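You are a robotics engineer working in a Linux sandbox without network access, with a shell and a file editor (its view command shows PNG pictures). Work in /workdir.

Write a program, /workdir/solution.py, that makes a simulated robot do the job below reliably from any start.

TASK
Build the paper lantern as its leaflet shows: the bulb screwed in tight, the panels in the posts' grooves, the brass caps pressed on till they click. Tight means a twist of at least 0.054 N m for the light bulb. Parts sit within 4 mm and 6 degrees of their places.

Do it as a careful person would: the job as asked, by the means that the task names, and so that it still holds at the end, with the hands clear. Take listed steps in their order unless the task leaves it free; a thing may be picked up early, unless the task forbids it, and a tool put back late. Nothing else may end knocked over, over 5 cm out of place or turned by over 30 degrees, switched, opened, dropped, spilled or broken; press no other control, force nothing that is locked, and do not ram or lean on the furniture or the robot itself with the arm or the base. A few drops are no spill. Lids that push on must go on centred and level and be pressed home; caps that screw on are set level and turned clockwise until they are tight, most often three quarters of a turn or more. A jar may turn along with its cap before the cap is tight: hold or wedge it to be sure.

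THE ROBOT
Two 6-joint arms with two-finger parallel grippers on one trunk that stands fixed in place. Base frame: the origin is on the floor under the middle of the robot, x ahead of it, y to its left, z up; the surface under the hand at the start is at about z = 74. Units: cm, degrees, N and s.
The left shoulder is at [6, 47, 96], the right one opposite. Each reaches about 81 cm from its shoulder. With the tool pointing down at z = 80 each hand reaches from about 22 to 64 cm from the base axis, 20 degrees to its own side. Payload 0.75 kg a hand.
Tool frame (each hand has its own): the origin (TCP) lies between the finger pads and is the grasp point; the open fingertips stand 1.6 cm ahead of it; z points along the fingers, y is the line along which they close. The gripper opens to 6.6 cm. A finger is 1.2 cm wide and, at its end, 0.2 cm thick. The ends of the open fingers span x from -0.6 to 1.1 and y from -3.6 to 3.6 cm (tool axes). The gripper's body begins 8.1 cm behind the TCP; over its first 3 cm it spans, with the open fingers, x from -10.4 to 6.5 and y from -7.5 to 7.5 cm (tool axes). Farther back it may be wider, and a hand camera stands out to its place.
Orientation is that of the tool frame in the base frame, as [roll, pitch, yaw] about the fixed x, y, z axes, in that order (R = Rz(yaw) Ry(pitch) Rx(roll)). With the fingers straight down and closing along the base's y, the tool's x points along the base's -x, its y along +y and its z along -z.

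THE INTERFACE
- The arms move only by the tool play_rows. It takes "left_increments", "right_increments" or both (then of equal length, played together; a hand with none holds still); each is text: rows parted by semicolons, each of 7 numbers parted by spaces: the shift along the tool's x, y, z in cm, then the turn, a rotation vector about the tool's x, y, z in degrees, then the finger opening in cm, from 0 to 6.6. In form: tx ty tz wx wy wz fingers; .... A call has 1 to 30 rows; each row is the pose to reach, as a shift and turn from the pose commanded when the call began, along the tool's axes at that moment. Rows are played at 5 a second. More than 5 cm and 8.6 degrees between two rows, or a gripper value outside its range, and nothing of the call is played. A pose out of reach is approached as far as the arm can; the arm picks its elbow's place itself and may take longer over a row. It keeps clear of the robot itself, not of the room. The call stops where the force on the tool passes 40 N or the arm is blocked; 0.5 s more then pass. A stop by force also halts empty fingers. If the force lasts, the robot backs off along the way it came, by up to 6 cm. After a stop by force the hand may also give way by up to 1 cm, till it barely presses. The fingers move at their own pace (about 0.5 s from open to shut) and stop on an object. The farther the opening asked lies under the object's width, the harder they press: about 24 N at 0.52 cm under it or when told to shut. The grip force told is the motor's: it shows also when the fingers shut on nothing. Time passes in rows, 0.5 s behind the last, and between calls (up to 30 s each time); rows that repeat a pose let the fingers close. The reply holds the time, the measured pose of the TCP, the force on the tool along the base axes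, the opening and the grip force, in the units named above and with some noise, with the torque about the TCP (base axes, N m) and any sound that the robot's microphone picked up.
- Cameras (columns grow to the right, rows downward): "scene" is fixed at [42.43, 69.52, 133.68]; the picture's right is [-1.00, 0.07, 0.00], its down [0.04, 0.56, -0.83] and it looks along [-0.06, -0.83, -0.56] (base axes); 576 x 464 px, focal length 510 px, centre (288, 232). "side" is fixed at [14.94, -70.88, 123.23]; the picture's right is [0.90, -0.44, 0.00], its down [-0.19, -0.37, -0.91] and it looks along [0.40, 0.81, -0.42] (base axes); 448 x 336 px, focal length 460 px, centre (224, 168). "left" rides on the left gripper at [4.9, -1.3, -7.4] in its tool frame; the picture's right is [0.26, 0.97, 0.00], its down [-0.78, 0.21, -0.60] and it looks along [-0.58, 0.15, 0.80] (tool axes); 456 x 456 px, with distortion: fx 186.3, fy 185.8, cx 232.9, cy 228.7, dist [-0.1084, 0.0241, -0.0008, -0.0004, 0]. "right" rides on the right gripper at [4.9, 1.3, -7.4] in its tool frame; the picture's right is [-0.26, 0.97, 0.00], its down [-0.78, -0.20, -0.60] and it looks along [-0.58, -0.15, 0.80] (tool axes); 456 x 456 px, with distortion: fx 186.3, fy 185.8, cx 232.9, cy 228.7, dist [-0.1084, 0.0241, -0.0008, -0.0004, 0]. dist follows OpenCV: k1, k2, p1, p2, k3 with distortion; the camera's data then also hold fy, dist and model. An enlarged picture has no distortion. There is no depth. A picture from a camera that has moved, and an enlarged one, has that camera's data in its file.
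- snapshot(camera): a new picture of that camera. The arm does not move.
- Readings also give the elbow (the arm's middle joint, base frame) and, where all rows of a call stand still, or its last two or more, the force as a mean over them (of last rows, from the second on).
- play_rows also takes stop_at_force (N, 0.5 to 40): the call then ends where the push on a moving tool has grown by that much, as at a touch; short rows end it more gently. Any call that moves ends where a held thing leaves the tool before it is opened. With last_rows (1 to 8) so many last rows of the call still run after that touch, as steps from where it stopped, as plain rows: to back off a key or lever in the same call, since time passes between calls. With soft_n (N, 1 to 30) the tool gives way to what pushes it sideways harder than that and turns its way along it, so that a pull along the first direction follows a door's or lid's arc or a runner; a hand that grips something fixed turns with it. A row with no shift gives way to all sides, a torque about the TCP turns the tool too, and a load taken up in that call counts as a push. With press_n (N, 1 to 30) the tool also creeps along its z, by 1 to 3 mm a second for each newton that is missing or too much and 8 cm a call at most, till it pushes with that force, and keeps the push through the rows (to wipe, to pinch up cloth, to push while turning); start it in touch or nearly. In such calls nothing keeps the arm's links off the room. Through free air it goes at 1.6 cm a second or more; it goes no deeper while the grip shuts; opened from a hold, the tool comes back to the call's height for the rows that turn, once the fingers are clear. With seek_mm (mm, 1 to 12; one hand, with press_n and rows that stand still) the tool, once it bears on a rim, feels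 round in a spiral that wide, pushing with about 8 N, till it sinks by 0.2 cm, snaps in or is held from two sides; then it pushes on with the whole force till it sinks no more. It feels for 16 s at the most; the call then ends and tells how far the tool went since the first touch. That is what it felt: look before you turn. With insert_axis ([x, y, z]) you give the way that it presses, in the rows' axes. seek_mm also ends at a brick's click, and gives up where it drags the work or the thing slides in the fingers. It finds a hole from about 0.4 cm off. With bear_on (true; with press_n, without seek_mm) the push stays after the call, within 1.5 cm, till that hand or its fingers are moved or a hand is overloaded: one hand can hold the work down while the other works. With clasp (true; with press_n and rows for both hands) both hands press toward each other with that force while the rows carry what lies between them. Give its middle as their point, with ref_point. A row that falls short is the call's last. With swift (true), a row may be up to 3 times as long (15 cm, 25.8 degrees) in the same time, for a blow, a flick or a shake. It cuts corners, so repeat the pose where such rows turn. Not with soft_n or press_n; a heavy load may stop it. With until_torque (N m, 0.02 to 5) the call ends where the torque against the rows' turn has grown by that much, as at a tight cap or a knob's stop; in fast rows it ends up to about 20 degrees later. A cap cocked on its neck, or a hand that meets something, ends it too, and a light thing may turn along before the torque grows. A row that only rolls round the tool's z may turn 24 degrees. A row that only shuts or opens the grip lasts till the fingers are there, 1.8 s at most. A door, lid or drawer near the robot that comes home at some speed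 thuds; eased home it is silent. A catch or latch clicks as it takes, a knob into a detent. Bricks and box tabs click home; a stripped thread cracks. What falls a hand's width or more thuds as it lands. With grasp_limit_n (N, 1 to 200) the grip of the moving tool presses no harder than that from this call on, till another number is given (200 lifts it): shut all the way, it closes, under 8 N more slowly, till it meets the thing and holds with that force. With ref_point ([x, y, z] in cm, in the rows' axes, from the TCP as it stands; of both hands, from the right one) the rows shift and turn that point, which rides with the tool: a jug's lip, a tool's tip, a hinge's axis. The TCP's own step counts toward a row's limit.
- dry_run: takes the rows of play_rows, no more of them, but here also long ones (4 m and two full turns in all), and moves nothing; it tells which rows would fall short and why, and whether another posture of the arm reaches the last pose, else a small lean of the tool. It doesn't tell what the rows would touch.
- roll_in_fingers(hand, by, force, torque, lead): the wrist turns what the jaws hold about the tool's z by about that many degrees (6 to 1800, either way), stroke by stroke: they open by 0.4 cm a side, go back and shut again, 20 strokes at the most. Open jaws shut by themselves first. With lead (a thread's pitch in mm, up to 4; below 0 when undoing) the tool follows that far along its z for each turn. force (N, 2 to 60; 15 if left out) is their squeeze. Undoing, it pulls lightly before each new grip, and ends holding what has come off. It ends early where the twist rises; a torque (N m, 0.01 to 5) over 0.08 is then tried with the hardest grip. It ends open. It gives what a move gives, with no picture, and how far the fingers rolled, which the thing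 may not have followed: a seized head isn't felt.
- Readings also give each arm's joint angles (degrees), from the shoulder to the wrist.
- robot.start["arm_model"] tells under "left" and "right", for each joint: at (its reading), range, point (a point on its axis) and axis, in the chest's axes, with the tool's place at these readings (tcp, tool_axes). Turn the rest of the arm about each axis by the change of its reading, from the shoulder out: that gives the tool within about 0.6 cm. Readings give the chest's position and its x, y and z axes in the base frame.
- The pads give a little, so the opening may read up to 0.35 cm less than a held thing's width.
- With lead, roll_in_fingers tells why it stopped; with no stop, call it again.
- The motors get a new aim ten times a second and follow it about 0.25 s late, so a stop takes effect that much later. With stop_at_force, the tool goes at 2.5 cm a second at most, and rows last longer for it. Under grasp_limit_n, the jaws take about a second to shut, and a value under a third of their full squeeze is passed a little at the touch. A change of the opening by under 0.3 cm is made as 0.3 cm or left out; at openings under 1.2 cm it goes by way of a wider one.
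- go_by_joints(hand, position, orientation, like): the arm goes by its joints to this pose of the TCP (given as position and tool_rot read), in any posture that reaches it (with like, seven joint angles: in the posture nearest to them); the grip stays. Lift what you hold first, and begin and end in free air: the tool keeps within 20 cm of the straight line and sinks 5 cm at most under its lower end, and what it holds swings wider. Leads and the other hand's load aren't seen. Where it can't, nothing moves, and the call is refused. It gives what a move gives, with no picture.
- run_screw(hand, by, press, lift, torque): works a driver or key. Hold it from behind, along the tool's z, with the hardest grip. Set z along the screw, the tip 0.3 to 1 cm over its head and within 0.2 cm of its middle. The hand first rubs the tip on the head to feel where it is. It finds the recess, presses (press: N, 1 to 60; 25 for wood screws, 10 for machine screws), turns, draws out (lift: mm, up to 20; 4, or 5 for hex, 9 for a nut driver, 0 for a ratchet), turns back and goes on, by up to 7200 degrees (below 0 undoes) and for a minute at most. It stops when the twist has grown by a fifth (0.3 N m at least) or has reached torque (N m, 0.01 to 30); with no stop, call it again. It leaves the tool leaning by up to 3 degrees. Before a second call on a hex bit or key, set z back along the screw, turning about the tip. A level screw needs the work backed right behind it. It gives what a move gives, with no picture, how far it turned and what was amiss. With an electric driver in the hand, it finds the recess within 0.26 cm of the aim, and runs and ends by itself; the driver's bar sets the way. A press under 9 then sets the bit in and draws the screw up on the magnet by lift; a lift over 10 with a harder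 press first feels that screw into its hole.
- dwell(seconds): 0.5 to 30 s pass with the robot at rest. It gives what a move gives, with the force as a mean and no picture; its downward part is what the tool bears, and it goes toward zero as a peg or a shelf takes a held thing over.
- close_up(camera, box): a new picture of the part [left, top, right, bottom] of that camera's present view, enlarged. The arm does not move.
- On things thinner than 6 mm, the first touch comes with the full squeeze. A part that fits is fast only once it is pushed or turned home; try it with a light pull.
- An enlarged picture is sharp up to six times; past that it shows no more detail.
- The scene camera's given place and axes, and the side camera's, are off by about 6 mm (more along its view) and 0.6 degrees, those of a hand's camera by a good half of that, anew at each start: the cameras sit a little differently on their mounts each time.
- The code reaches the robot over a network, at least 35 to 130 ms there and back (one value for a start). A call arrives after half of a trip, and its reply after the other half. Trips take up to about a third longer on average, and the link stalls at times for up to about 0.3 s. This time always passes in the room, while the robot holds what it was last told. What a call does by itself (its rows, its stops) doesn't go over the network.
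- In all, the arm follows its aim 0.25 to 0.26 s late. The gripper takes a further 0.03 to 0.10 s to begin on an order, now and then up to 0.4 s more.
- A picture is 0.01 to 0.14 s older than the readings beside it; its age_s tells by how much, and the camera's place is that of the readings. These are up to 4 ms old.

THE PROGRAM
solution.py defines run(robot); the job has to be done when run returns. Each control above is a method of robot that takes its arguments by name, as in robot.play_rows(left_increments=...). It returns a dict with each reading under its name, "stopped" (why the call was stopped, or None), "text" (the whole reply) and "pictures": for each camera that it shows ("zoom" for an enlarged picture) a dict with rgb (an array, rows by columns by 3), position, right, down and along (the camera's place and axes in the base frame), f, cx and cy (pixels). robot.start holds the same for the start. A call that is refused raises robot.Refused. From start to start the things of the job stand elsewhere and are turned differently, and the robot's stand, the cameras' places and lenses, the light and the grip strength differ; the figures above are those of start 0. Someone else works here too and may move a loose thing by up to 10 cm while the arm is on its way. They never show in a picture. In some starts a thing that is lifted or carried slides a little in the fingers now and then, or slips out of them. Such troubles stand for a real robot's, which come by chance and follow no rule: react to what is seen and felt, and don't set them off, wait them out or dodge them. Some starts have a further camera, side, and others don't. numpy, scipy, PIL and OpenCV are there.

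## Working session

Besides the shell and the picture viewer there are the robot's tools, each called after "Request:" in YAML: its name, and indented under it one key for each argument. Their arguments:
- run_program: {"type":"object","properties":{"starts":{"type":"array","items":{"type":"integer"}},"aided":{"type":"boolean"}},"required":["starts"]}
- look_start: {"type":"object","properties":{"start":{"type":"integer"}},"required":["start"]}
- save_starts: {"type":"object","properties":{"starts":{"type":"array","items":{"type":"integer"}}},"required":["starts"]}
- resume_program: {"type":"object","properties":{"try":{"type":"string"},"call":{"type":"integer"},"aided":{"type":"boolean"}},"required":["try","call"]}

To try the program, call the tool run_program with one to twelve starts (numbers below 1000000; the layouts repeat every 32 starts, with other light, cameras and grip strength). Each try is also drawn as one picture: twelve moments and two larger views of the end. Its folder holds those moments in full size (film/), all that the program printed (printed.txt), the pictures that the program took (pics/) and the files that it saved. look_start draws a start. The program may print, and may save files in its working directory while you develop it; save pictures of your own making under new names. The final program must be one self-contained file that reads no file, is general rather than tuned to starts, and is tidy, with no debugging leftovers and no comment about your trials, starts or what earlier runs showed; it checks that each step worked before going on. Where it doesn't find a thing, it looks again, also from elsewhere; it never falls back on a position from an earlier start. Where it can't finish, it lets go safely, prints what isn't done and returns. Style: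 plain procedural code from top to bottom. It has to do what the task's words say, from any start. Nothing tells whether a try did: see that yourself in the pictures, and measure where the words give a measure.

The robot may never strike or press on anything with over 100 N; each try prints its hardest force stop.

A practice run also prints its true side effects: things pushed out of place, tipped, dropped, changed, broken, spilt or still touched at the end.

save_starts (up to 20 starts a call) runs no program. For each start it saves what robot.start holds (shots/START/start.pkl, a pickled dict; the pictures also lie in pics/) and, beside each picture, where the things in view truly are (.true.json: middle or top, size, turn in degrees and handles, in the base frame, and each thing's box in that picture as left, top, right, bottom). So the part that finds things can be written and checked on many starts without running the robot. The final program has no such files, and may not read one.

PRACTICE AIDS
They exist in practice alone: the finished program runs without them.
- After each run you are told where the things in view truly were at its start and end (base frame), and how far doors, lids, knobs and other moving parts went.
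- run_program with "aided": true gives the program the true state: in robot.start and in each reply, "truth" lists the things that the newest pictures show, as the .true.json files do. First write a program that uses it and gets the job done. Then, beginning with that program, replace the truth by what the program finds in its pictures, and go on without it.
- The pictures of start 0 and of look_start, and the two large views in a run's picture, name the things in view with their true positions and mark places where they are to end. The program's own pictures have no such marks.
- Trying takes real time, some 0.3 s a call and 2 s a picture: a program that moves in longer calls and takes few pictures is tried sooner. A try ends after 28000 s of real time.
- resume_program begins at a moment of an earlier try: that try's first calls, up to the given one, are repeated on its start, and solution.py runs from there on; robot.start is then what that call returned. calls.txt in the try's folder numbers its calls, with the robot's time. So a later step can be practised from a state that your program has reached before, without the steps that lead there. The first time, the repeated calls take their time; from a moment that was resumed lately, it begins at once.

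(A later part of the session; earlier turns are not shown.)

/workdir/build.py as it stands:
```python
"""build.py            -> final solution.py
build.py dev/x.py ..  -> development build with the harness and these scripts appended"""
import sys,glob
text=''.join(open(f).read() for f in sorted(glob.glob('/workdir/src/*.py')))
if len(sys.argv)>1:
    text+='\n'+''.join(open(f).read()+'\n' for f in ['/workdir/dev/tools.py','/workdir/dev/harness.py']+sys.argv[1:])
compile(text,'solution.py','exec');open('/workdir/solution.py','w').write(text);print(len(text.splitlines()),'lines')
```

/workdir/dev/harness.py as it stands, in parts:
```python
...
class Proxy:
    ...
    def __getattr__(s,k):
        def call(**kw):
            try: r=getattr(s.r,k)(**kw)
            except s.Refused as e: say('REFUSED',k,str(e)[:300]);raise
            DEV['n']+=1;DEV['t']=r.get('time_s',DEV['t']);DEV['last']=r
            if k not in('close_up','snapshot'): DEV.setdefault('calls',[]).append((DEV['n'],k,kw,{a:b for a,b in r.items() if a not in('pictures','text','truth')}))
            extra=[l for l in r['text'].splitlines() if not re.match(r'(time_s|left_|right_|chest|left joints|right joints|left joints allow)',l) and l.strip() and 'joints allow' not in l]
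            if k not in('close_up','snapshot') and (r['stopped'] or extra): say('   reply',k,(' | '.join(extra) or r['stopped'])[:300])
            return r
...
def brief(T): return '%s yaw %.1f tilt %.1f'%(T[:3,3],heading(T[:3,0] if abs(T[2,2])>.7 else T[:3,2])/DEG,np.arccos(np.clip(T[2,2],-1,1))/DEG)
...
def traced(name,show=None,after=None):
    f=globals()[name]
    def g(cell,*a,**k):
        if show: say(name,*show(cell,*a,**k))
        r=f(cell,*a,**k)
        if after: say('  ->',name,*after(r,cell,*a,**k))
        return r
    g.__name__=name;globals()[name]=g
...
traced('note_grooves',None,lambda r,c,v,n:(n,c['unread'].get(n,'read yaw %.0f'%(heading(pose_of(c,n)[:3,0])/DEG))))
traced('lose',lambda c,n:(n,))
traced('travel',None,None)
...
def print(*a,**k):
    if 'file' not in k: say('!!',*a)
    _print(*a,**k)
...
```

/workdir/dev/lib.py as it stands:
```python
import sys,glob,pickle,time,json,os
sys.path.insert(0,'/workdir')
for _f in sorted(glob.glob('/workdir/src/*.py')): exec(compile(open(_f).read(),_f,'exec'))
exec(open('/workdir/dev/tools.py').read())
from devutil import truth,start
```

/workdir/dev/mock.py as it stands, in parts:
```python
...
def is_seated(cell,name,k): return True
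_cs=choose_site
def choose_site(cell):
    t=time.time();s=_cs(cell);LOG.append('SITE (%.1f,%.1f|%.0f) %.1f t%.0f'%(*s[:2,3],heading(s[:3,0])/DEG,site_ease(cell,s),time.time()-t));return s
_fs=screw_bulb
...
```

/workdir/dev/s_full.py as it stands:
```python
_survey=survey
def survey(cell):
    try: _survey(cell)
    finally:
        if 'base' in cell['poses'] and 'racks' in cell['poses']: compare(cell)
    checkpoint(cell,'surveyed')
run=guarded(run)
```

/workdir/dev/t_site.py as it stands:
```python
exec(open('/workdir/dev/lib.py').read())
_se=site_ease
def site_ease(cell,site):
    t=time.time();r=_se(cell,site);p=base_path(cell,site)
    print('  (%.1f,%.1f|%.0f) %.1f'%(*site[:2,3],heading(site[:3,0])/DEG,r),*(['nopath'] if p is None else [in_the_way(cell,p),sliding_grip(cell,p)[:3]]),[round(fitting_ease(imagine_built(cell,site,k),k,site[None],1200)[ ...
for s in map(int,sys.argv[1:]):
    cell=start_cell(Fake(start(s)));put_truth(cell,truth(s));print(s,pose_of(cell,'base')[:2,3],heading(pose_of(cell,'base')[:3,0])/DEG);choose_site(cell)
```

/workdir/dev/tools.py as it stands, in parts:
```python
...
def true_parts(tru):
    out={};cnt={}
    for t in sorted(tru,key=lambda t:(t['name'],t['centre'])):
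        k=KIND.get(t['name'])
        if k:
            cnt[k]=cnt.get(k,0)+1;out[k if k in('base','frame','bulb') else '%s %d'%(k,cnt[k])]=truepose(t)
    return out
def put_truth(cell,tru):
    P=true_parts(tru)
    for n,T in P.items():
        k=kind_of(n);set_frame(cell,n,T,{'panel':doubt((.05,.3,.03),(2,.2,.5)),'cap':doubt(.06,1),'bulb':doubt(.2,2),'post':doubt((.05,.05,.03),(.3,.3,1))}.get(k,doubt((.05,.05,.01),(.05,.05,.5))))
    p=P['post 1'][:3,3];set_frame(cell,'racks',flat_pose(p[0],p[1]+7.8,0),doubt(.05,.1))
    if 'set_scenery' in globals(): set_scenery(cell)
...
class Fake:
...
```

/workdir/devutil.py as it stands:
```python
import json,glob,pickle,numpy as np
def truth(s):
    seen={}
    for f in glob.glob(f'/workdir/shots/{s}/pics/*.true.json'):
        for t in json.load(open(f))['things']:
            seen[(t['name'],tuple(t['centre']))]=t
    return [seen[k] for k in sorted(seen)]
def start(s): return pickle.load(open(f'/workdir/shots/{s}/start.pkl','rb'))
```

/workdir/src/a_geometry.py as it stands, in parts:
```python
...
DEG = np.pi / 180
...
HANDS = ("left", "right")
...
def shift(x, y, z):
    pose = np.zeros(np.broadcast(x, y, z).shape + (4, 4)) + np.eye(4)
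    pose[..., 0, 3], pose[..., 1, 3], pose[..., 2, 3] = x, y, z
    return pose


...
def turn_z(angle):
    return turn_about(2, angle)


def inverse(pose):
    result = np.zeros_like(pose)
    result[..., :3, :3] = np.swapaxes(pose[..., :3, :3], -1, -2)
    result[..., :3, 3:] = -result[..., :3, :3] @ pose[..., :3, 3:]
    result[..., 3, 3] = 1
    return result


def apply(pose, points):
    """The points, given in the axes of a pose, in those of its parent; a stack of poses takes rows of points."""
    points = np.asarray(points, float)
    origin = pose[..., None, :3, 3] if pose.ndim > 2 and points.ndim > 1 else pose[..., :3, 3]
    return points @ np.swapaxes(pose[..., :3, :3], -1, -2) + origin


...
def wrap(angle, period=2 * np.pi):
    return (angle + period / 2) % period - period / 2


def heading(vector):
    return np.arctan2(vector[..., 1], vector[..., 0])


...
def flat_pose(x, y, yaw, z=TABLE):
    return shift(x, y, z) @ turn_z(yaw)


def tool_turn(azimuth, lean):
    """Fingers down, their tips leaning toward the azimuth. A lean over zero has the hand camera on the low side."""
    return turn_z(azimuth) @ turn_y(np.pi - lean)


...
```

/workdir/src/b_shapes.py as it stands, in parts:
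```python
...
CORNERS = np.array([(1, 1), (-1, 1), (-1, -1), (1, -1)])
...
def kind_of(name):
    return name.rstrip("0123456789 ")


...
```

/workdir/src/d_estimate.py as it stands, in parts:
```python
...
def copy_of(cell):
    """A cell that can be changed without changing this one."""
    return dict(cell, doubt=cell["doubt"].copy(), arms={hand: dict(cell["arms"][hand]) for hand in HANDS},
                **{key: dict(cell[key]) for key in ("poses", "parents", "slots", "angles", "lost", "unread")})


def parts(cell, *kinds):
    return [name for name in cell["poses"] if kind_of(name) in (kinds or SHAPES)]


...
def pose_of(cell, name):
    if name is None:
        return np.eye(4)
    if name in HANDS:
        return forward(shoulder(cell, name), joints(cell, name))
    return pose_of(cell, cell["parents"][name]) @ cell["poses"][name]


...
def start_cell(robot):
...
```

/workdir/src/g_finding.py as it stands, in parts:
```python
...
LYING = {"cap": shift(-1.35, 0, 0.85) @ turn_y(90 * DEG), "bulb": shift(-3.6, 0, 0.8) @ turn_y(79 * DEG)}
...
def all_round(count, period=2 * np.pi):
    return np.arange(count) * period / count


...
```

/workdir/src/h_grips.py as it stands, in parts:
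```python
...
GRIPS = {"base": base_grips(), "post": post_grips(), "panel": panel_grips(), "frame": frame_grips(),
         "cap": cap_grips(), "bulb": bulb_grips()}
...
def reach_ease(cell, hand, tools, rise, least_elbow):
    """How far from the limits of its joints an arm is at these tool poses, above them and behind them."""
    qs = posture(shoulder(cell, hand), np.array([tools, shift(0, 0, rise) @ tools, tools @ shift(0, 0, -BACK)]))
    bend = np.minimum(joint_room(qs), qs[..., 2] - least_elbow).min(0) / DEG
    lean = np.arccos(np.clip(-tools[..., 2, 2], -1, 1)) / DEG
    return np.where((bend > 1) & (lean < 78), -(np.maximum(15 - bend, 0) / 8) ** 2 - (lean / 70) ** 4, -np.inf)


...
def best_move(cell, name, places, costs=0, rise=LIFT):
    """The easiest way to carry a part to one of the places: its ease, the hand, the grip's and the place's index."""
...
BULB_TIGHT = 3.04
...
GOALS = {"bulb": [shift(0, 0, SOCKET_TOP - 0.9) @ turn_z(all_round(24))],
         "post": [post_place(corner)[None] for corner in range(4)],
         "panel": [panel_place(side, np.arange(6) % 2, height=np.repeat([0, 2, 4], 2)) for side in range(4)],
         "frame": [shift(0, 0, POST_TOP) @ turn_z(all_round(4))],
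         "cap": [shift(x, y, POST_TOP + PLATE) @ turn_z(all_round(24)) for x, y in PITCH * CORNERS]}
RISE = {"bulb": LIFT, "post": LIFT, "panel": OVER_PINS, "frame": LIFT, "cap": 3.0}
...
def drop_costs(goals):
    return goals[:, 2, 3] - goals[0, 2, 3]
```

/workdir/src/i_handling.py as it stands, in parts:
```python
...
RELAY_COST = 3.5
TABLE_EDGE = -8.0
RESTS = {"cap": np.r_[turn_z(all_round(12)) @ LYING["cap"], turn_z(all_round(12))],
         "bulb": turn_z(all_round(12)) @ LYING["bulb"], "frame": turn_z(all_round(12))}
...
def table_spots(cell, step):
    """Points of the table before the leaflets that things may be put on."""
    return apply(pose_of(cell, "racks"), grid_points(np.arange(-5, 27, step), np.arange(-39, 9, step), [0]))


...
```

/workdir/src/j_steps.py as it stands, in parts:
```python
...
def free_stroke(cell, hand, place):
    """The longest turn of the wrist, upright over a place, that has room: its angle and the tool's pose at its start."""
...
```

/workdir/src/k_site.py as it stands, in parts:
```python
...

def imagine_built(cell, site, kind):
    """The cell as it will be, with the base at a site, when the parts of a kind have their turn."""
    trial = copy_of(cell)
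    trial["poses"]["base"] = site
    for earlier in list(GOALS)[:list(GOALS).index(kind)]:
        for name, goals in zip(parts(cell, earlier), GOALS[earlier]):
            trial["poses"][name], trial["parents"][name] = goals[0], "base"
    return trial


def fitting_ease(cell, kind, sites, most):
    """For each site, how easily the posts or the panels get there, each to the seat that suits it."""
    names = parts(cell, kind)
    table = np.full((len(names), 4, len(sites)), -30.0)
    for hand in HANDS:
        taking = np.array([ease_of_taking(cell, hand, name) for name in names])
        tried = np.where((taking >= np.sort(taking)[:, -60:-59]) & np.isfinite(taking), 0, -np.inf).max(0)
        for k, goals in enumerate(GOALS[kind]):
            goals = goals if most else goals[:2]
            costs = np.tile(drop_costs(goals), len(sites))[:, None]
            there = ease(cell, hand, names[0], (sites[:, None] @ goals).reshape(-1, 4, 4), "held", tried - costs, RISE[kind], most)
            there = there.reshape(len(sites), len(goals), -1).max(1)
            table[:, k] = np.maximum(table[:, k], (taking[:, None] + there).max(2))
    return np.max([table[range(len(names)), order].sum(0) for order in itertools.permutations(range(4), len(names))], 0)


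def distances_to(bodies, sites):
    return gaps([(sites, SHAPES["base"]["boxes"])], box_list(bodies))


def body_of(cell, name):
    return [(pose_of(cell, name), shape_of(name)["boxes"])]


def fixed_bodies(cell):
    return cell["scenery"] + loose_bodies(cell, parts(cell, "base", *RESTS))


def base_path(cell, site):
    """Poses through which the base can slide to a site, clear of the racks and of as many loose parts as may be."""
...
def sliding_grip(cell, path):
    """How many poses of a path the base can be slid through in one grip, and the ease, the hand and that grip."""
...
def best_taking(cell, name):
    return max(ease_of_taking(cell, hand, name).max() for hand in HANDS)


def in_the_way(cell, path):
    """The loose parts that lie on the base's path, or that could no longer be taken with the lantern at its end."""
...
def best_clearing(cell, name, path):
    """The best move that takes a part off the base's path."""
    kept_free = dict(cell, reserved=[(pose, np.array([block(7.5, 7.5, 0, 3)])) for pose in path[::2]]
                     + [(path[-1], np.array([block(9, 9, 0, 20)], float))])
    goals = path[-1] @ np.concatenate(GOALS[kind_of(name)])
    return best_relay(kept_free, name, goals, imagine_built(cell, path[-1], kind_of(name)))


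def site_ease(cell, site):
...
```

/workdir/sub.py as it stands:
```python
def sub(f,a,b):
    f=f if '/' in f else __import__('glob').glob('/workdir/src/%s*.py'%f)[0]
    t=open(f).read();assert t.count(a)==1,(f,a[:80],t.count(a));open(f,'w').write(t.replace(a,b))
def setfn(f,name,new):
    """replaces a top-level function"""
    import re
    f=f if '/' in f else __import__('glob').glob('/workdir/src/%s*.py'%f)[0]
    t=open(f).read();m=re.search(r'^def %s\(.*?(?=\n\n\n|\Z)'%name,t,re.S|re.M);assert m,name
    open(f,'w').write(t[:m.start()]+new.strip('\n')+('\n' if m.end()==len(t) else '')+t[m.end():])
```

```bash
cd /workdir && cat > dev/t_panel.py <<'E'
exec(open('/workdir/dev/lib.py').read())
def lean_of(T): return round(np.arccos(min(1,-T[2,2]))/DEG*(1 if T[2,0]<=0 else -1)),round(heading(T[:3,2])/DEG)
s=int(sys.argv[1]);cell=start_cell(Fake(start(s)));put_truth(cell,truth(s))
for a in sys.argv[2:]:
  x,y,w=map(float,a.split(','));site=flat_pose(x,y,w*DEG);c=imagine_built(cell,site,'panel');print('site',a)
  for n in parts(c,'panel'):
    o=[]
    for k,g in enumerate(GOALS['panel']):
        sc,h,gr,p=best_move(c,n,site@g,drop_costs(g),RISE['panel']);o.append('%6.1f %s %s h%d'%(sc,h[0],lean_of(site@g[p]@GRIPS['panel']['held'][gr]),g[p][2,3]-2.8) if sc>-99 else '   ---')
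    print(n,pose_of(c,n)[:2,3],*['%-28s'%x for x in o])
E
python3 dev/t_panel.py 3 40.5,1.5,0 40.5,-3,0 40.5,0,0 41.5,0,0; python3 dev/t_panel.py 5 45.5,7,0 45.5,11.5,0;  python3 dev/t_panel.py 1 45.5,-13.5,0 45.5,-15,0; python3 dev/t_panel.py 0 45.5,6.5,0
```

```text
site 40.5,1.5,0
panel 1 [42.3 15. ]   -0.1 l (-20, 0) h0           -0.1 l (-20, -90) h0         -6.5 l (60, 0) h2            -2.3 l (-40, -90) h0      
panel 2 [46.7 15. ]   -0.2 l (-20, 0) h0           -0.2 l (-20, -90) h0         -7.5 l (60, 0) h2            -4.7 l (-40, -90) h0      
panel 3 [50.3 15. ]   -0.2 l (-20, 0) h0           -0.2 l (-20, -90) h0         -7.5 l (60, 0) h2            -4.7 l (-40, -90) h0      
panel 4 [54.7 15. ]   -0.1 l (-20, 0) h0           -0.1 l (-20, -90) h0         -6.5 l (60, 0) h2            -2.3 l (-40, -90) h0      
site 40.5,-3,0
panel 1 [42.3 15. ]   -1.2 l (-30, 0) h0           -0.9 l (-30, -90) h0         -9.2 r (40, 0) h2            -5.6 l (50, -90) h2       
panel 2 [46.7 15. ]   -1.9 l (-30, 0) h0           -1.6 l (-30, -90) h0          ---                         -6.0 l (50, -90) h2       
panel 3 [50.3 15. ]   -1.9 l (-30, 0) h0           -1.6 l (-30, -90) h0          ---                         -6.0 l (50, -90) h2       
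panel 4 [54.7 15. ]   -1.2 l (-30, 0) h0           -0.9 l (-30, -90) h0          ---                         -5.6 l (50, -90) h2       
site 40.5,0,0
panel 1 [42.3 15. ]   -0.2 l (-20, 0) h0           -0.1 l (-20, -90) h0         -8.3 l (70, 0) h2            -3.7 l (-40, -90) h0      
panel 2 [46.7 15. ]   -0.2 l (-20, 0) h0           -0.2 l (-20, -90) h0         -8.5 l (-60, 0) h2           -5.6 l (40, -90) h2       
panel 3 [50.3 15. ]   -0.2 l (-20, 0) h0           -0.2 l (-20, -90) h0         -8.5 l (-60, 0) h2           -5.6 l (40, -90) h2       
panel 4 [54.7 15. ]   -0.2 l (-20, 0) h0           -0.1 l (-20, -90) h0         -8.3 l (70, 0) h2            -3.7 l (-40, -90) h0      
site 41.5,0,0
panel 1 [42.3 15. ]   -0.5 l (-20, 0) h0           -0.2 l (-20, -90) h0         -8.6 l (70, 0) h2            -4.5 l (-50, -90) h2      
panel 2 [46.7 15. ]   -0.5 l (-20, 0) h0           -0.3 l (-20, -90) h0         -8.9 l (-60, 0) h2           -6.0 l (50, -90) h2       
panel 3 [50.3 15. ]   -0.5 l (-20, 0) h0           -0.3 l (-20, -90) h0         -8.9 l (-60, 0) h2           -6.0 l (50, -90) h2       
panel 4 [54.7 15. ]   -0.5 l (-20, 0) h0           -0.2 l (-20, -90) h0         -8.6 l (70, 0) h2            -4.5 l (-50, -90) h2      
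site 45.5,7,0
panel 1 [47.3 25. ]   -0.1 l (-10, 0) h0           -0.1 l (-10, -90) h0         -3.7 l (-50, 0) h0           -3.6 l (-40, -90) h0      
panel 2 [51.7 25. ]   -0.2 l (-10, 0) h0           -0.2 l (-10, -90) h0         -6.0 l (50, 0) h2            -5.8 l (40, -90) h2       
panel 3 [55.3 25. ]   -0.2 l (-10, 0) h0           -0.2 l (-10, -90) h0         -6.0 l (50, 0) h2            -5.8 l (40, -90) h2       
panel 4 [59.7 25. ]   -0.1 l (-10, 0) h0           -0.1 l (-10, -90) h0         -3.7 l (-50, 0) h0           -3.6 l (-40, -90) h0      
site 45.5,11.5,0
panel 1 [47.3 25. ]   -0.0 l (-10, 0) h0           -0.0 l (-10, -90) h0         -1.0 l (-30, 0) h0           -1.8 l (-40, -90) h0      
panel 2 [51.7 25. ]   -0.1 l (0, 180) h0           -0.0 l (0, 90) h0            -1.7 l (-30, 0) h0           -3.0 l (-30, -90) h0      
panel 3 [55.3 25. ]   -0.1 l (10, 0) h0            -0.1 l (10, -90) h0          -1.7 l (-30, 0) h0           -3.0 l (-30, -90) h0      
panel 4 [59.7 25. ]   -0.0 l (-10, 0) h0           -0.0 l (-10, -90) h0         -1.0 l (-30, 0) h0           -1.8 l (-40, -90) h0      
site 45.5,-13.5,0
panel 1 [47.3  0. ]   -1.2 r (-20, 0) h0           -0.6 r (-20, 90) h0          -0.6 r (-20, 0) h0           -2.8 r (30, 90) h0        
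panel 2 [51.7  0. ]   -5.9 r (-30, 0) h0           -5.9 r (-30, 90) h0          -5.9 r (-30, 0) h0           -5.9 r (-30, 90) h0       
panel 3 [55.3  0. ]   -7.4 r (40, 0) h2            -7.4 r (40, 90) h2           -7.4 r (40, 0) h2            -7.4 r (40, 90) h2        
panel 4 [59.7  0. ]  -11.5 r (-60, 0) h2           -9.8 l (-60, -90) h2        -11.5 r (-60, 0) h2          -11.5 r (-60, 90) h2       
site 45.5,-15,0
panel 1 [47.3  0. ]   -1.6 r (20, 0) h0            -1.4 r (20, 90) h0           -1.4 r (20, 0) h0            -2.3 r (30, 90) h0        
panel 2 [51.7  0. ]   -7.1 r (-30, 0) h2           -7.1 r (-30, 90) h2          -7.1 r (-30, 0) h2           -7.1 r (-30, 90) h2       
panel 3 [55.3  0. ]    ---                         -7.7 l (-60, -90) h2          ---                          ---                      
panel 4 [59.7  0. ]  -11.5 r (-60, 0) h2           -9.8 l (-60, -90) h2        -11.5 r (-60, 0) h2          -11.5 r (-60, 90) h2       
site 45.5,6.5,0
panel 1 [47.3 20. ]   -0.1 l (-20, 0) h0           -0.1 l (-20, -90) h0         -3.7 l (-50, 0) h0           -4.0 l (-40, -90) h0      
panel 2 [51.7 20. ]   -0.2 l (-20, 0) h0           -0.2 l (-20, -90) h0         -6.0 l (50, 0) h2            -6.0 l (50, -90) h2       
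panel 3 [55.3 20. ]   -0.2 l (-20, 0) h0           -0.2 l (-20, -90) h0         -6.0 l (50, 0) h2            -6.0 l (50, -90) h2       
panel 4 [59.7 20. ]   -0.3 l (-20, 0) h0           -0.3 l (-20, -90) h0         -3.7 l (-50, 0) h0           -4.0 l (-40, -90) h0      
```

```bash
cd /workdir && cat > /tmp/ed6.py <<'E'
from sub import *
sub('k_','''        tried = np.where((taking >= np.sort(taking)[:, -60:-59]) & np.isfinite(taking), 0, -np.inf).max(0)
''','''        tried = np.where((taking >= np.sort(taking)[:, -60:-59]) | (most > 0), taking, -np.inf).max(0)
''')
sub('k_','''            there = there.reshape(len(sites), len(goals), -1).max(1)
''','''            there = there.reshape(len(sites), len(goals), -1).max(1) - np.where(np.isfinite(tried), tried, 0)
''')
E
python3 /tmp/ed6.py; export OMP_NUM_THREADS=1; (python3 dev/t_site.py 3 1 > /tmp/a.txt &  python3 dev/t_site.py 5 > /tmp/b.txt; wait); cat /tmp/a.txt /tmp/b.txt | sed 's/np.float64//g' | cut -c1-130; python3 - <<'E'
exec(open('/workdir/dev/lib.py').read())
for s in range(16):
    P=true_parts(truth(s));r=P['post 1'][:2,3]+(0,7.8)
    print(s,r-(35.5,15.5),*['%s(%.0f,%.0f|%.0f)'%(n[:3],*(P[n][:2,3]-r+(35.5,15.5)),heading(P[n][:3,2 if kind_of(n) in LYING else 0])/DEG) for n in P if kind_of(n) in('base','frame','bulb','cap')])
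E
```

```text
3 [53.  -2.2] 19.0
  (40.5,1.5|0) -23.9 ['bulb'] (8, (-1.9292233283869458), 'right') [(-4.0), (-9.1)] t5.6
  (40.5,-1.5|75) -31.4 ['cap 3', 'bulb'] (8, (-1.1534703257127972), 'right') [(-2.9), (-14.2)] t3.5
  (30.0,-10.5|0) -38.1 ['cap 1', 'cap 3', 'bulb'] (9, (-2.4370060117888785), 'right') [(-2.0), (-17.4)] t3.5
  (40.5,-3.0|60) -55.0 ['cap 3', 'bulb'] (9, (-2.7811380616630923), 'right') [(-3.2), (-37.0)] t3.4
  (40.5,-3.0|0) -35.8 ['cap 3', 'bulb'] (8, (-0.9274200202426455), 'right') [(-3.1), (-18.0)] t3.5
  (31.5,-10.5|75) -39.7 ['cap 1', 'cap 3', 'bulb'] (8, (-4.730391267330046), 'right') [(-2.5), (-18.3)] t3.4
1 [ 54.1 -18.1] -177.0
  (54.1,-18.1|-177) -48.8 [] (9, (0.0), 'right') [(-2.8), (-43.6)] t4.5
  (50.0,-15.0|0) -59.0 [] (9, (0.0), 'right') [(-3.0), (-49.2)] t3.8
  (51.5,-16.5|75) -75.3 [] (9, (0.0), 'right') [(-2.8), (-65.9)] t3.9
  (53.0,-16.5|60) -54.7 [] (9, (0.0), 'right') [(-2.8), (-45.7)] t4.0
  (56.0,-18.0|75) -78.3 [] (9, (-0.11371460264295576), 'right') [(-3.5), (-68.8)] t4.7
  (48.5,-15.0|15) -54.8 [] (9, (0.0), 'right') [(-3.0), (-44.5)] t4.3
  (45.5,-15.0|0) -41.7 ['cap 1'] (9, (0.0), 'right') [(-3.0), (-27.7)] t3.9
  (47.0,-15.0|75) -61.4 ['cap 1'] (9, (0.0), 'right') [(-2.8), (-48.2)] t3.9
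  (53.0,-36.0|45) -94.3 ['frame'] (6, (-2.701642981638538), 'right') [(-2.8), (-20.2)] t6.2
  (54.5,-37.5|75) -94.4 ['frame'] (8, (-2.9598076615987474), 'right') [(-2.8), (-20.2)] t6.3
  (54.5,-36.0|30) -95.0 ['frame'] (8, (-2.6340368102364757), 'right') [(-2.8), (-20.9)] t6.2
  (54.5,-36.0|60) -94.2 ['frame'] (7, (-0.012394570812783364), 'right') [(-2.8), (-20.2)] t8.1
  (56.0,-33.0|45) -94.4 ['frame'] (9, (-2.8278081164647526), 'right') [(-2.8), (-20.7)] t8.6
  (56.0,-33.0|75) -93.9 ['frame'] (9, (-2.8243401021523367), 'right') [(-2.8), (-20.2)] t7.1
  (56.0,-31.5|60) -93.7 ['frame'] (9, (-3.186137436797422), 'right') [(-2.8), (-20.2)] t8.1
  (56.0,-28.5|75) -93.8 ['frame'] (9, (0.0), 'right') [(-2.8), (-20.7)] t8.6
  (59.0,-36.0|75) -94.8 ['frame'] (8, (-0.9696570896082153), 'right') [(-2.8), (-20.7)] t8.0
  (56.0,-21.0|60) -77.2 ['frame'] (9, (0.0), 'right') [(-2.8), (-64.6)] t6.3
  (57.5,-24.0|75) -113.8 ['frame'] (9, (0.0), 'right') [(-3.0), (-40.9)] t6.9
  (57.5,-27.0|60) -113.5 ['frame'] (9, (0.0), 'right') [(-2.8), (-40.4)] t7.7
  (53.0,-39.0|0) -95.8 ['frame'] (8, (-1.19583466008568), 'right') [(-2.8), (-21.3)] t7.2
  (54.5,-25.5|0) -113.8 ['frame'] (9, (0.0), 'right') [(-2.8), (-40.4)] t6.9
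  (54.5,-30.0|0) -95.4 ['frame'] (9, (-0.011736018925005467), 'right') [(-2.8), (-21.8)] t7.4
  (54.5,-34.5|0) -96.1 ['frame'] (8, (-0.1469436779559667), 'right') [(-2.8), (-22.2)] t7.4
  (47.0,-16.5|60) -59.2 ['cap 1'] (9, (0.0), 'right') [(-3.0), (-45.6)] t5.4
  (51.5,-21.0|60) -115.8 ['frame'] (9, (0.0), 'right') [(-2.8), (-41.8)] t7.6
  (57.5,-28.5|45) -113.6 ['frame'] (9, (-0.011735804805218861), 'right') [(-2.8), (-40.4)] t6.6
  (51.5,-37.5|15) -97.0 ['frame'] (4, (-0.1469430723865971), 'right') [(-2.8), (-22.5)] t7.2
  (50.0,-36.0|60) -94.5 ['frame'] (9, (0.0), 'right') [(-2.8), (-20.2)] t8.5
  (53.0,-21.0|75) -55.1 ['frame'] (9, (0.0), 'right') [(-2.8), (-41.5)] t6.5
  (51.5,-34.5|75) -94.3 ['frame'] (9, (-0.011199549098665792), 'right') [(-2.8), (-20.2)] t6.3
  (54.5,-25.5|45) -115.3 ['frame'] (9, (0.0), 'right') [(-2.8), (-40.9)] t5.9
  (50.0,-19.5|0) -79.6 ['cap 4'] (9, (0.0), 'right') [(-2.8), (-65.5)] t3.7
  (50.0,-24.0|45) -98.3 ['cap 4', 'frame'] (9, (0.0), 'right') [(-2.8), (-21.3)] t5.5
  (51.5,-30.0|75) -97.6 ['cap 4', 'frame'] (9, (0.0), 'right') [(-2.8), (-20.7)] t6.3
  (53.0,-25.5|75) -97.5 ['cap 4', 'frame'] (9, (0.0), 'right') [(-2.8), (-21.3)] t5.8
  (53.0,-28.5|60) -97.4 ['cap 4', 'frame'] (9, (0.0), 'right') [(-2.8), (-20.7)] t5.5
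  (50.0,-36.0|30) -95.1 ['frame'] (4, (-0.1469437099606212), 'right') [(-2.8), (-20.4)] t6.1
  (48.5,-39.0|0) -98.9 ['cap 4', 'frame'] (9, (0.0), 'right') [(-2.8), (-20.5)] t6.1
  (48.5,-37.5|75) -98.4 ['cap 4', 'frame'] (9, (0.0), 'right') [(-2.8), (-20.2)] t7.7
5 [47.5  8.6] 99.0
  (45.5,7.0|0) -49.6 [] (9, (0.0), 'left') [(-3.0), (-7.7)] t4.0
  (47.5,8.6|99) -45.5 [] (9, (0.0), 'left') [(-3.3), (-7.0)] t3.9
  (35.0,1.0|0) -inf nopath [(-2.0), (-5.2)] t1.4
  (36.5,-0.5|75) -inf nopath [(-2.9), (-7.1)] t1.2
  (39.5,1.0|0) -89.7 ['cap 2', 'frame'] (9, (-0.18789046230737194), 'left') [(-2.8), (-8.9)] t5.1
  (50.0,10.0|0) -52.3 [] (9, (-0.06402760538119844), 'left') [(-3.1), (-10.2)] t3.9
  (45.5,11.5|0) -107.6 ['cap 3'] (9, (0.0), 'left') [(-4.0), (-2.9)] t4.0
  (48.5,8.5|30) -73.2 [] (9, (-0.05273386550980786), 'left') [(-3.0), (-31.6)] t3.7
  (45.5,5.5|75) -53.5 [] (9, (-0.036767748709388925), 'left') [(-3.0), (-11.5)] t4.2
  (44.0,4.0|30) -73.9 [] (9, (-0.18789046230737194), 'left') [(-2.8), (-32.4)] t3.7
  (44.0,4.0|60) -73.2 [] (9, (-0.03467661248490483), 'left') [(-2.5), (-31.6)] t3.9
  (36.5,1.0|15) -inf nopath [(-2.8), (-31.1)] t1.4
  (41.0,2.5|15) -49.1 ['cap 2'] (9, (-0.18789046230737194), 'left') [(-2.5), (-31.3)] t3.7
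  (38.0,1.0|30) -49.6 ['cap 2'] (9, (-0.18789046230737194), 'left') [(-2.6), (-31.3)] t4.0
  (35.0,-3.5|0) -114.1 ['cap 2', 'frame'] (9, (-0.18789046230737194), 'left') [(-2.9), (-32.5)] t6.6
  (47.0,7.0|45) -77.7 [] (9, (-0.18789046230737194), 'left') [(-2.7), (-36.3)] t3.7
  (38.0,-2.0|60) -113.7 ['cap 2', 'frame'] (9, (-0.18789046230737194), 'left') [(-2.5), (-32.8)] t5.0
0 [0. 0.] cap(29,-10|36) cap(31,1|-7) cap(42,22|21) cap(63,-7|-163) bas(49,0|94) fra(54,-18|-88) bul(42,-18|-108)
1 [  0. -20.] cap(37,3|-93) cap(37,-10|-10) cap(42,25|105) cap(42,-7|-53) bas(54,2|-177) fra(55,-17|-112) bul(33,-13|-109)
2 [0. 0.] cap(29,-5|25) cap(30,-13|54) cap(39,-22|67) cap(62,-3|-24) bas(50,4|143) fra(52,-16|-97) bul(40,-17|111)
3 [-5. -5.] cap(40,-7|-29) cap(43,-22|0) cap(47,-6|121) cap(48,-13|153) bas(58,3|19) fra(58,-15|-96) bul(46,10|-126)
4 [0. 0.] cap(31,2|84) cap(31,-1|5) cap(35,-13|112) cap(41,23|54) bas(48,4|-102) fra(49,-16|-4) bul(60,3|80)
5 [0. 5.] cap(29,19|36) cap(33,-9|4) cap(44,14|136) cap(68,2|142) bas(48,4|99) fra(50,-18|-177) bul(60,-13|75)
6 [0. 0.] cap(28,9|-66) cap(34,-8|75) cap(44,-20|-126) cap(65,-7|177) bas(50,3|61) fra(53,-15|-90) bul(32,-14|2)
7 [-5. -5.] cap(32,-5|-139) cap(41,-22|-16) cap(45,-15|-105) cap(61,-27|137) bas(58,4|-102) fra(58,-14|165) bul(46,-4|151)
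8 [  0. -20.] cap(29,28|-2) cap(39,-11|-142) cap(38,1|-23) cap(42,21|-117) bas(54,2|-133) fra(58,-19|-89) bul(39,-20|24)
9 [  0. -20.] cap(35,31|117) cap(41,9|-69) cap(41,19|20) cap(43,26|-109) bas(56,4|-125) fra(53,-15|-96) bul(37,-10|59)
10 [-5. -5.] cap(34,32|-31) cap(40,12|-87) cap(43,-7|99) cap(60,-5|-179) bas(52,6|-175) fra(53,-17|-19) bul(37,-7|96)
11 [0. 0.] cap(35,-9|-156) cap(41,2|-93) cap(42,-9|-25) cap(44,-20|-77) bas(53,3|27) fra(59,-18|-104) bul(31,-25|86)
12 [-5. -5.] cap(37,-14|87) cap(42,-5|171) cap(40,13|7) cap(41,6|-51) bas(57,2|150) fra(60,-19|-98) bul(42,-27|101)
13 [0. 0.] cap(27,15|30) cap(31,-1|121) cap(36,0|24) cap(62,-7|78) bas(50,-0|179) fra(53,-17|9) bul(26,-27|30)
14 [-5. -5.] cap(32,38|4) cap(36,-2|115) cap(37,-12|-138) cap(66,4|99) bas(53,3|-92) fra(58,-16|-173) bul(46,-23|113)
15 [-5.  0.] cap(30,-3|65) cap(33,-8|-122) cap(44,-14|103) cap(67,-5|159) bas(46,0|174) fra(56,-18|-166) bul(67,3|156)
```

```bash
cd /workdir && cat > dev/t_take.py <<'E'
exec(open('/workdir/dev/lib.py').read())
def lean_of(T): return round(np.arccos(min(1,-T[2,2]))/DEG*(1 if T[2,0]<=0 else -1)),round(heading(T[:3,2])/DEG)
s=int(sys.argv[1]);cell=start_cell(Fake(start(s)));put_truth(cell,truth(s))
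for a in sys.argv[2:]:
  x,y,w=map(float,a.split(','));site=flat_pose(x,y,w*DEG);print('site',a)
  for n in parts(cell,'cap','bulb','frame'):
    print(n,pose_of(cell,n)[:2,3].round(1),'now %.1f'%best_taking(cell,n),*['%s %.1f'%(k,best_taking(imagine_built(cell,site,k),n)) for k in GOALS if list(GOALS).index(k)<=list(GOALS).index(kind_of(n))],'stroke',max(free_stroke(imagine_built(cell,site,'bulb'),h,site@shift(0,0,9.5))[0] for h in HANDS)/DEG)
E
python3 dev/t_take.py 5 45.5,7,0 45.5,11.5,0 41,2.5,15;  python3 dev/t_take.py 15 40.5,6.5,0; python3 dev/t_take.py 14 40.5,1.5,0
```

```text
site 45.5,7,0
cap 1 [28.8 24.3] now -inf bulb -inf post -inf panel -0.4 frame -0.4 cap -0.4 stroke 180.0
cap 2 [32.6 -4.4] now -0.1 bulb -0.1 post -0.1 panel -0.1 frame -0.1 cap -0.1 stroke 180.0
cap 3 [44.3 19.3] now -inf bulb -inf post -inf panel -inf frame -3.6 cap -3.7 stroke 180.0
cap 4 [68.3  7.3] now -inf bulb -inf post -inf panel -inf frame -inf cap -inf stroke 180.0
frame [ 50.4 -13.2] now -0.0 bulb -0.0 post -0.0 panel -0.0 frame -0.0 stroke 180.0
bulb [60.5 -8. ] now -6.0 bulb -6.0 stroke 180.0
site 45.5,11.5,0
cap 1 [28.8 24.3] now -inf bulb -inf post -inf panel -0.4 frame -0.4 cap -0.4 stroke 110.0
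cap 2 [32.6 -4.4] now -0.1 bulb -0.1 post -0.1 panel -0.1 frame -0.1 cap -0.1 stroke 110.0
cap 3 [44.3 19.3] now -inf bulb -inf post -inf panel -inf frame -inf cap -inf stroke 110.0
cap 4 [68.3  7.3] now -inf bulb -inf post -inf panel -inf frame -inf cap -inf stroke 110.0
frame [ 50.4 -13.2] now -0.0 bulb -0.0 post -0.0 panel -0.0 frame -0.0 stroke 110.0
bulb [60.5 -8. ] now -6.0 bulb -6.0 stroke 110.0
site 41,2.5,15
cap 1 [28.8 24.3] now -inf bulb -inf post -inf panel -0.4 frame -0.4 cap -0.4 stroke 180.0
cap 2 [32.6 -4.4] now -0.1 bulb -1.7 post -1.7 panel -inf frame -inf cap -inf stroke 180.0
cap 3 [44.3 19.3] now -inf bulb -inf post -inf panel -3.9 frame -2.2 cap -2.2 stroke 180.0
cap 4 [68.3  7.3] now -inf bulb -inf post -inf panel -inf frame -5.5 cap -5.5 stroke 180.0
frame [ 50.4 -13.2] now -0.0 bulb -0.0 post -0.0 panel -0.0 frame -0.0 stroke 180.0
bulb [60.5 -8. ] now -6.0 bulb -6.0 stroke 180.0
site 40.5,6.5,0
cap 1 [25.  -3.2] now -2.3 bulb -2.3 post -2.3 panel -2.5 frame -2.5 cap -2.5 stroke 110.0
cap 2 [27.9 -8.3] now -0.3 bulb -0.3 post -0.3 panel -0.7 frame -0.7 cap -0.8 stroke 110.0
cap 3 [ 38.7 -13.5] now -0.1 bulb -0.1 post -0.1 panel -0.1 frame -0.1 cap -0.1 stroke 110.0
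cap 4 [61.6 -4.9] now -4.4 bulb -4.4 post -4.4 panel -4.4 frame -4.4 cap -4.3 stroke 110.0
frame [ 51.2 -18. ] now -0.0 bulb -0.0 post -0.0 panel -0.0 frame -0.0 stroke 110.0
bulb [62.2  3.2] now -2.7 bulb -3.0 stroke 110.0
site 40.5,1.5,0
cap 1 [26.6 32.6] now -0.2 bulb -0.2 post -0.2 panel -0.2 frame -0.2 cap -0.2 stroke 110.0
cap 2 [31.5 -7. ] now -0.3 bulb -2.5 post -2.5 panel -inf frame -inf cap -inf stroke 110.0
cap 3 [ 32.2 -17. ] now -0.3 bulb -0.3 post -0.3 panel -0.3 frame -0.3 cap -0.6 stroke 110.0
cap 4 [60.8 -0.5] now -inf bulb -inf post -inf panel -inf frame -inf cap -inf stroke 110.0
frame [ 52.6 -21.3] now -0.0 bulb -0.0 post -0.0 panel -0.0 frame -0.0 stroke 110.0
bulb [ 40.9 -27.7] now -0.0 bulb -0.0 stroke 110.0
```

```bash
cd /workdir && cat > /tmp/ed7.py <<'E'
from sub import *
setfn('k_','site_ease','''
def site_eases(cell, site, stuck):
    """The eases of all that is to be done with the lantern at a site. Those that are soon worked out come first."""
    for name in stuck:
        yield best_taking(imagine_built(cell, site, kind_of(name)), name) / 2
    clear, path = copy_of(cell), base_path(cell, site)
    yield -10 * HOPELESS * (path is None)
    if path is None:
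        return
    for name in in_the_way(cell, path):
        yield best_clearing(cell, name, path)[0] if name == "frame" else best_taking(cell, name) - RELAY_COST
        del clear["poses"][name]
    for name in set(parts(clear, *RESTS)) - set(stuck):
        yield best_taking(imagine_built(clear, site, kind_of(name)), name) / 2
    if not np.allclose(site, pose_of(cell, "base")):
        yield -RELAY_COST - np.linalg.norm((path[-1] - path[0])[:3, 3]) / 8 - HOPELESS * (sliding_grip(clear, path)[0] < 3)
    over = site @ shift(0, 0, BULB_TIGHT + 6.5)
    yield -HOPELESS * (max(free_stroke(imagine_built(clear, site, "bulb"), hand, over)[0] for hand in HANDS) < 50 * DEG)
    for kind in ("panel", "post"):
        yield fitting_ease(imagine_built(clear, site, kind), kind, site[None], 1200)[0]
''')
setfn('k_','choose_site','''
def likely_sites(cell):
    """The sites at which the base has room, with a rough ease for each."""
    sites = (shift(*table_spots(cell, 1.5).T)[:, None] @ turn_z(all_round(6, np.pi / 2))).reshape(-1, 4, 4)
    nearest = apply(inverse(pose_of(cell, "racks")) @ sites, np.c_[7 * CORNERS, np.zeros(4)])[..., 0].min(1)
    sites = np.r_[[pose_of(cell, "base")], sites[(nearest > TABLE_EDGE) & (distances_to(fixed_bodies(cell), sites) > 0.9)]]
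    upright = (sites @ shift(0, 0, BULB_TIGHT + 5.5))[:, None] @ tool_turn(all_round(3), 0)
    scores = np.max([reach_ease(cell, hand, upright, 1, 35 * DEG).max(1) for hand in HANDS], 0)
    sites, scores = sites[np.isfinite(scores)], scores[np.isfinite(scores)]
    for name in parts(cell, *RESTS):
        cost = 20 if name == "frame" else RELAY_COST if best_taking(cell, name) > -np.inf else HOPELESS
        scores -= cost * np.clip((3 - distances_to(body_of(cell, name), sites)) / 2, 0, 1)
    unbuilt = imagine_built(cell, shift(0, 0, -50), "panel")
    scores += np.concatenate([fitting_ease(unbuilt, "panel", sites[k:k + 200], 0) for k in range(0, len(sites), 200)])
    return sites, scores + RELAY_COST * np.isclose(sites, pose_of(cell, "base")).all((1, 2))


def choose_site(cell):
    """Tries the likely sites, those unlike the ones tried before first, till no better one is to be expected."""
    sites, scores = likely_sites(cell)
    stuck = [name for name in parts(cell, *RESTS) if best_taking(cell, name) == -np.inf]
    best, best_ease, likeness = pose_of(cell, "base"), -10 * HOPELESS, np.zeros(len(sites))
    for count in range(min(len(sites), 300)):
        k = np.argmax(scores - likeness)
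        if scores.max() - 7 < best_ease or (count > 14 and best_ease > -HOPELESS):
            break
        total = 0
        for term in site_eases(cell, sites[k], stuck):
            total += max(term, -10 * HOPELESS if term > -np.inf else -HOPELESS)
            if total < best_ease:
                break
        if total > best_ease:
            best, best_ease = sites[k], total
        turns = np.abs(wrap(heading(sites[:, :3, 0]) - heading(sites[k, :3, 0]), np.pi / 2))
        likeness = np.maximum(likeness, 6 * (np.linalg.norm(sites[:, :2, 3] - sites[k, :2, 3], axis=1) + 10 * turns < 4))
        scores[k] = -np.inf
    return best
''')
sub('k_','''np.full((len(names), 4, len(sites)), -30.0)''','''np.full((len(names), 4, len(sites)), -HOPELESS)''')
sub('k_','''def imagine_built(''','''HOPELESS = 100.0


def imagine_built(''')
sub('dev/mock.py',''' %.1f t%.0f'%(*s[:2,3],heading(s[:3,0])/DEG,site_ease(cell,s),time.time()-t)''',''' %.1f t%.0f'%(*s[:2,3],heading(s[:3,0])/DEG,sum(site_eases(cell,s,[])),time.time()-t)''')
E
python3 /tmp/ed7.py; cat > dev/t_site.py <<'E'
exec(open('/workdir/dev/lib.py').read())
_se=site_eases;L=[]
def site_eases(cell,site,stuck):
    L.append(['(%.1f,%.1f|%.0f)'%(*site[:2,3],heading(site[:3,0])/DEG)])
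    for t in _se(cell,site,stuck): L[-1].append('%.1f'%t);yield t
for s in map(int,sys.argv[1:]):
    L.clear();t=time.time();cell=start_cell(Fake(start(s)));put_truth(cell,truth(s));b=choose_site(cell);key='(%.1f,%.1f|%.0f)'%(*b[:2,3],heading(b[:3,0])/DEG)
    print(s,'n',len(L),'t%.0f'%(time.time()-t),[(i,' '.join(l)) for i,l in enumerate(L) if l[0]==key],flush=True)
    if os.environ.get('V'): print('\n'.join(' '.join(l) for l in L))
E
export OMP_NUM_THREADS=1; seq 0 15 | xargs -P2 -n1 python3 dev/t_site.py | sort -n
```

```text
0 n 3 t13 [(0, '(45.5,6.5|0) -0.3 -0.0 -0.9 -0.0 -1.3 -0.1 -0.4 -4.4 -0.0 -8.0 -4.7')]
1 n 20 t43 [(19, '(45.5,-18.0|60) -0.0 -3.8 -0.4 -0.0 -1.8 -0.1 -1.1 -4.6 -0.0 -27.2 -2.8')]
2 n 3 t16 [(0, '(45.5,6.5|0) -0.0 -0.0 -1.6 -3.3 -0.1 -0.0 -0.1 -4.1 -0.0 -8.0 -4.7')]
3 n 15 t33 [(0, '(40.5,1.5|0) -0.0 -4.7 -0.2 -0.3 -0.3 -0.1 -0.0 -5.1 -0.0 -9.1 -4.0')]
4 n 3 t11 [(0, '(45.5,6.5|0) -0.2 -4.8 -0.0 -0.0 -1.3 -0.1 -1.3 -3.9 -0.0 -8.0 -4.7')]
5 n 35 t69 [(0, '(47.5,8.6|99) -0.2 -1.8 -inf -0.0 -0.0 -3.0 -0.1 -0.0 -7.0 -3.3')]
6 n 3 t14 [(0, '(45.5,6.5|0) -1.9 -0.0 -0.1 -0.1 -0.1 -0.0 -1.9 -4.2 -0.0 -8.0 -4.7')]
7 n 15 t46 [(0, '(40.5,1.5|0) -0.0 -3.5 -0.3 -0.4 -0.0 -0.1 -0.3 -5.1 -0.0 -9.1 -4.0')]
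8 n 15 t46 [(11, '(45.5,-15.0|0) -0.5 -0.0 -3.6 -0.1 -0.3 -0.0 -0.0 -4.6 -0.0 -27.7 -3.0')]
9 n 15 t43 [(5, '(36.5,-27.0|75) -0.1 -0.1 -0.0 -3.5 -3.5 -0.1 -1.2 -6.3 -0.0 -20.2 -2.3')]
10 n 15 t44 [(13, '(33.0,-9.0|30) -1.5 -1.5 -0.0 -3.6 -3.5 -0.0 -0.2 -5.7 -0.0 -19.9 -1.8')]
11 n 3 t11 [(0, '(45.5,6.5|0) -0.0 -3.8 -1.7 -0.1 -0.0 -0.1 -0.1 -4.5 -0.0 -8.0 -4.7')]
12 n 15 t40 [(2, '(39.0,-6.0|60) -0.6 -0.0 -3.6 -3.8 -0.0 -0.2 -0.1 -5.2 -0.0 -18.5 -3.0')]
13 n 3 t13 [(1, '(47.0,6.5|0) -2.0 -0.0 -0.1 -0.0 -0.1 -0.7 -0.4 -4.4 -0.0 -9.8 -4.5')]
14 n 15 t41 [(3, '(40.5,-1.5|75) -3.7 -0.0 -3.8 -0.0 -0.0 -0.1 -0.7 -4.4 -0.0 -14.2 -2.9')]
15 n 15 t51 [(0, '(40.5,6.5|0) -0.0 -0.4 -1.5 -0.0 -2.1 -0.1 -1.2 -4.3 -0.0 -2.9 -4.0')]
```

```bash
cd /workdir
cat > /tmp/ed8.py <<'E'
from sub import *
sub('dev/harness.py',"traced('lose',","traced('slide_base',lambda c,p:(brief(p[0]),'->',brief(p[-1])),lambda r,c,p:(brief(pose_of(c,'base')),))\ntraced('locate_racks',None,lambda r,c:(brief(pose_of(c,'racks')),))\ntraced('lose',")
sub('dev/harness.py',"if not re.match(r'(time_s|","if not re.match(r'(stops so far|time_s|")
E
python3 /tmp/ed8.py; python3 build.py dev/s_full.py
```

```text
2742 lines
```

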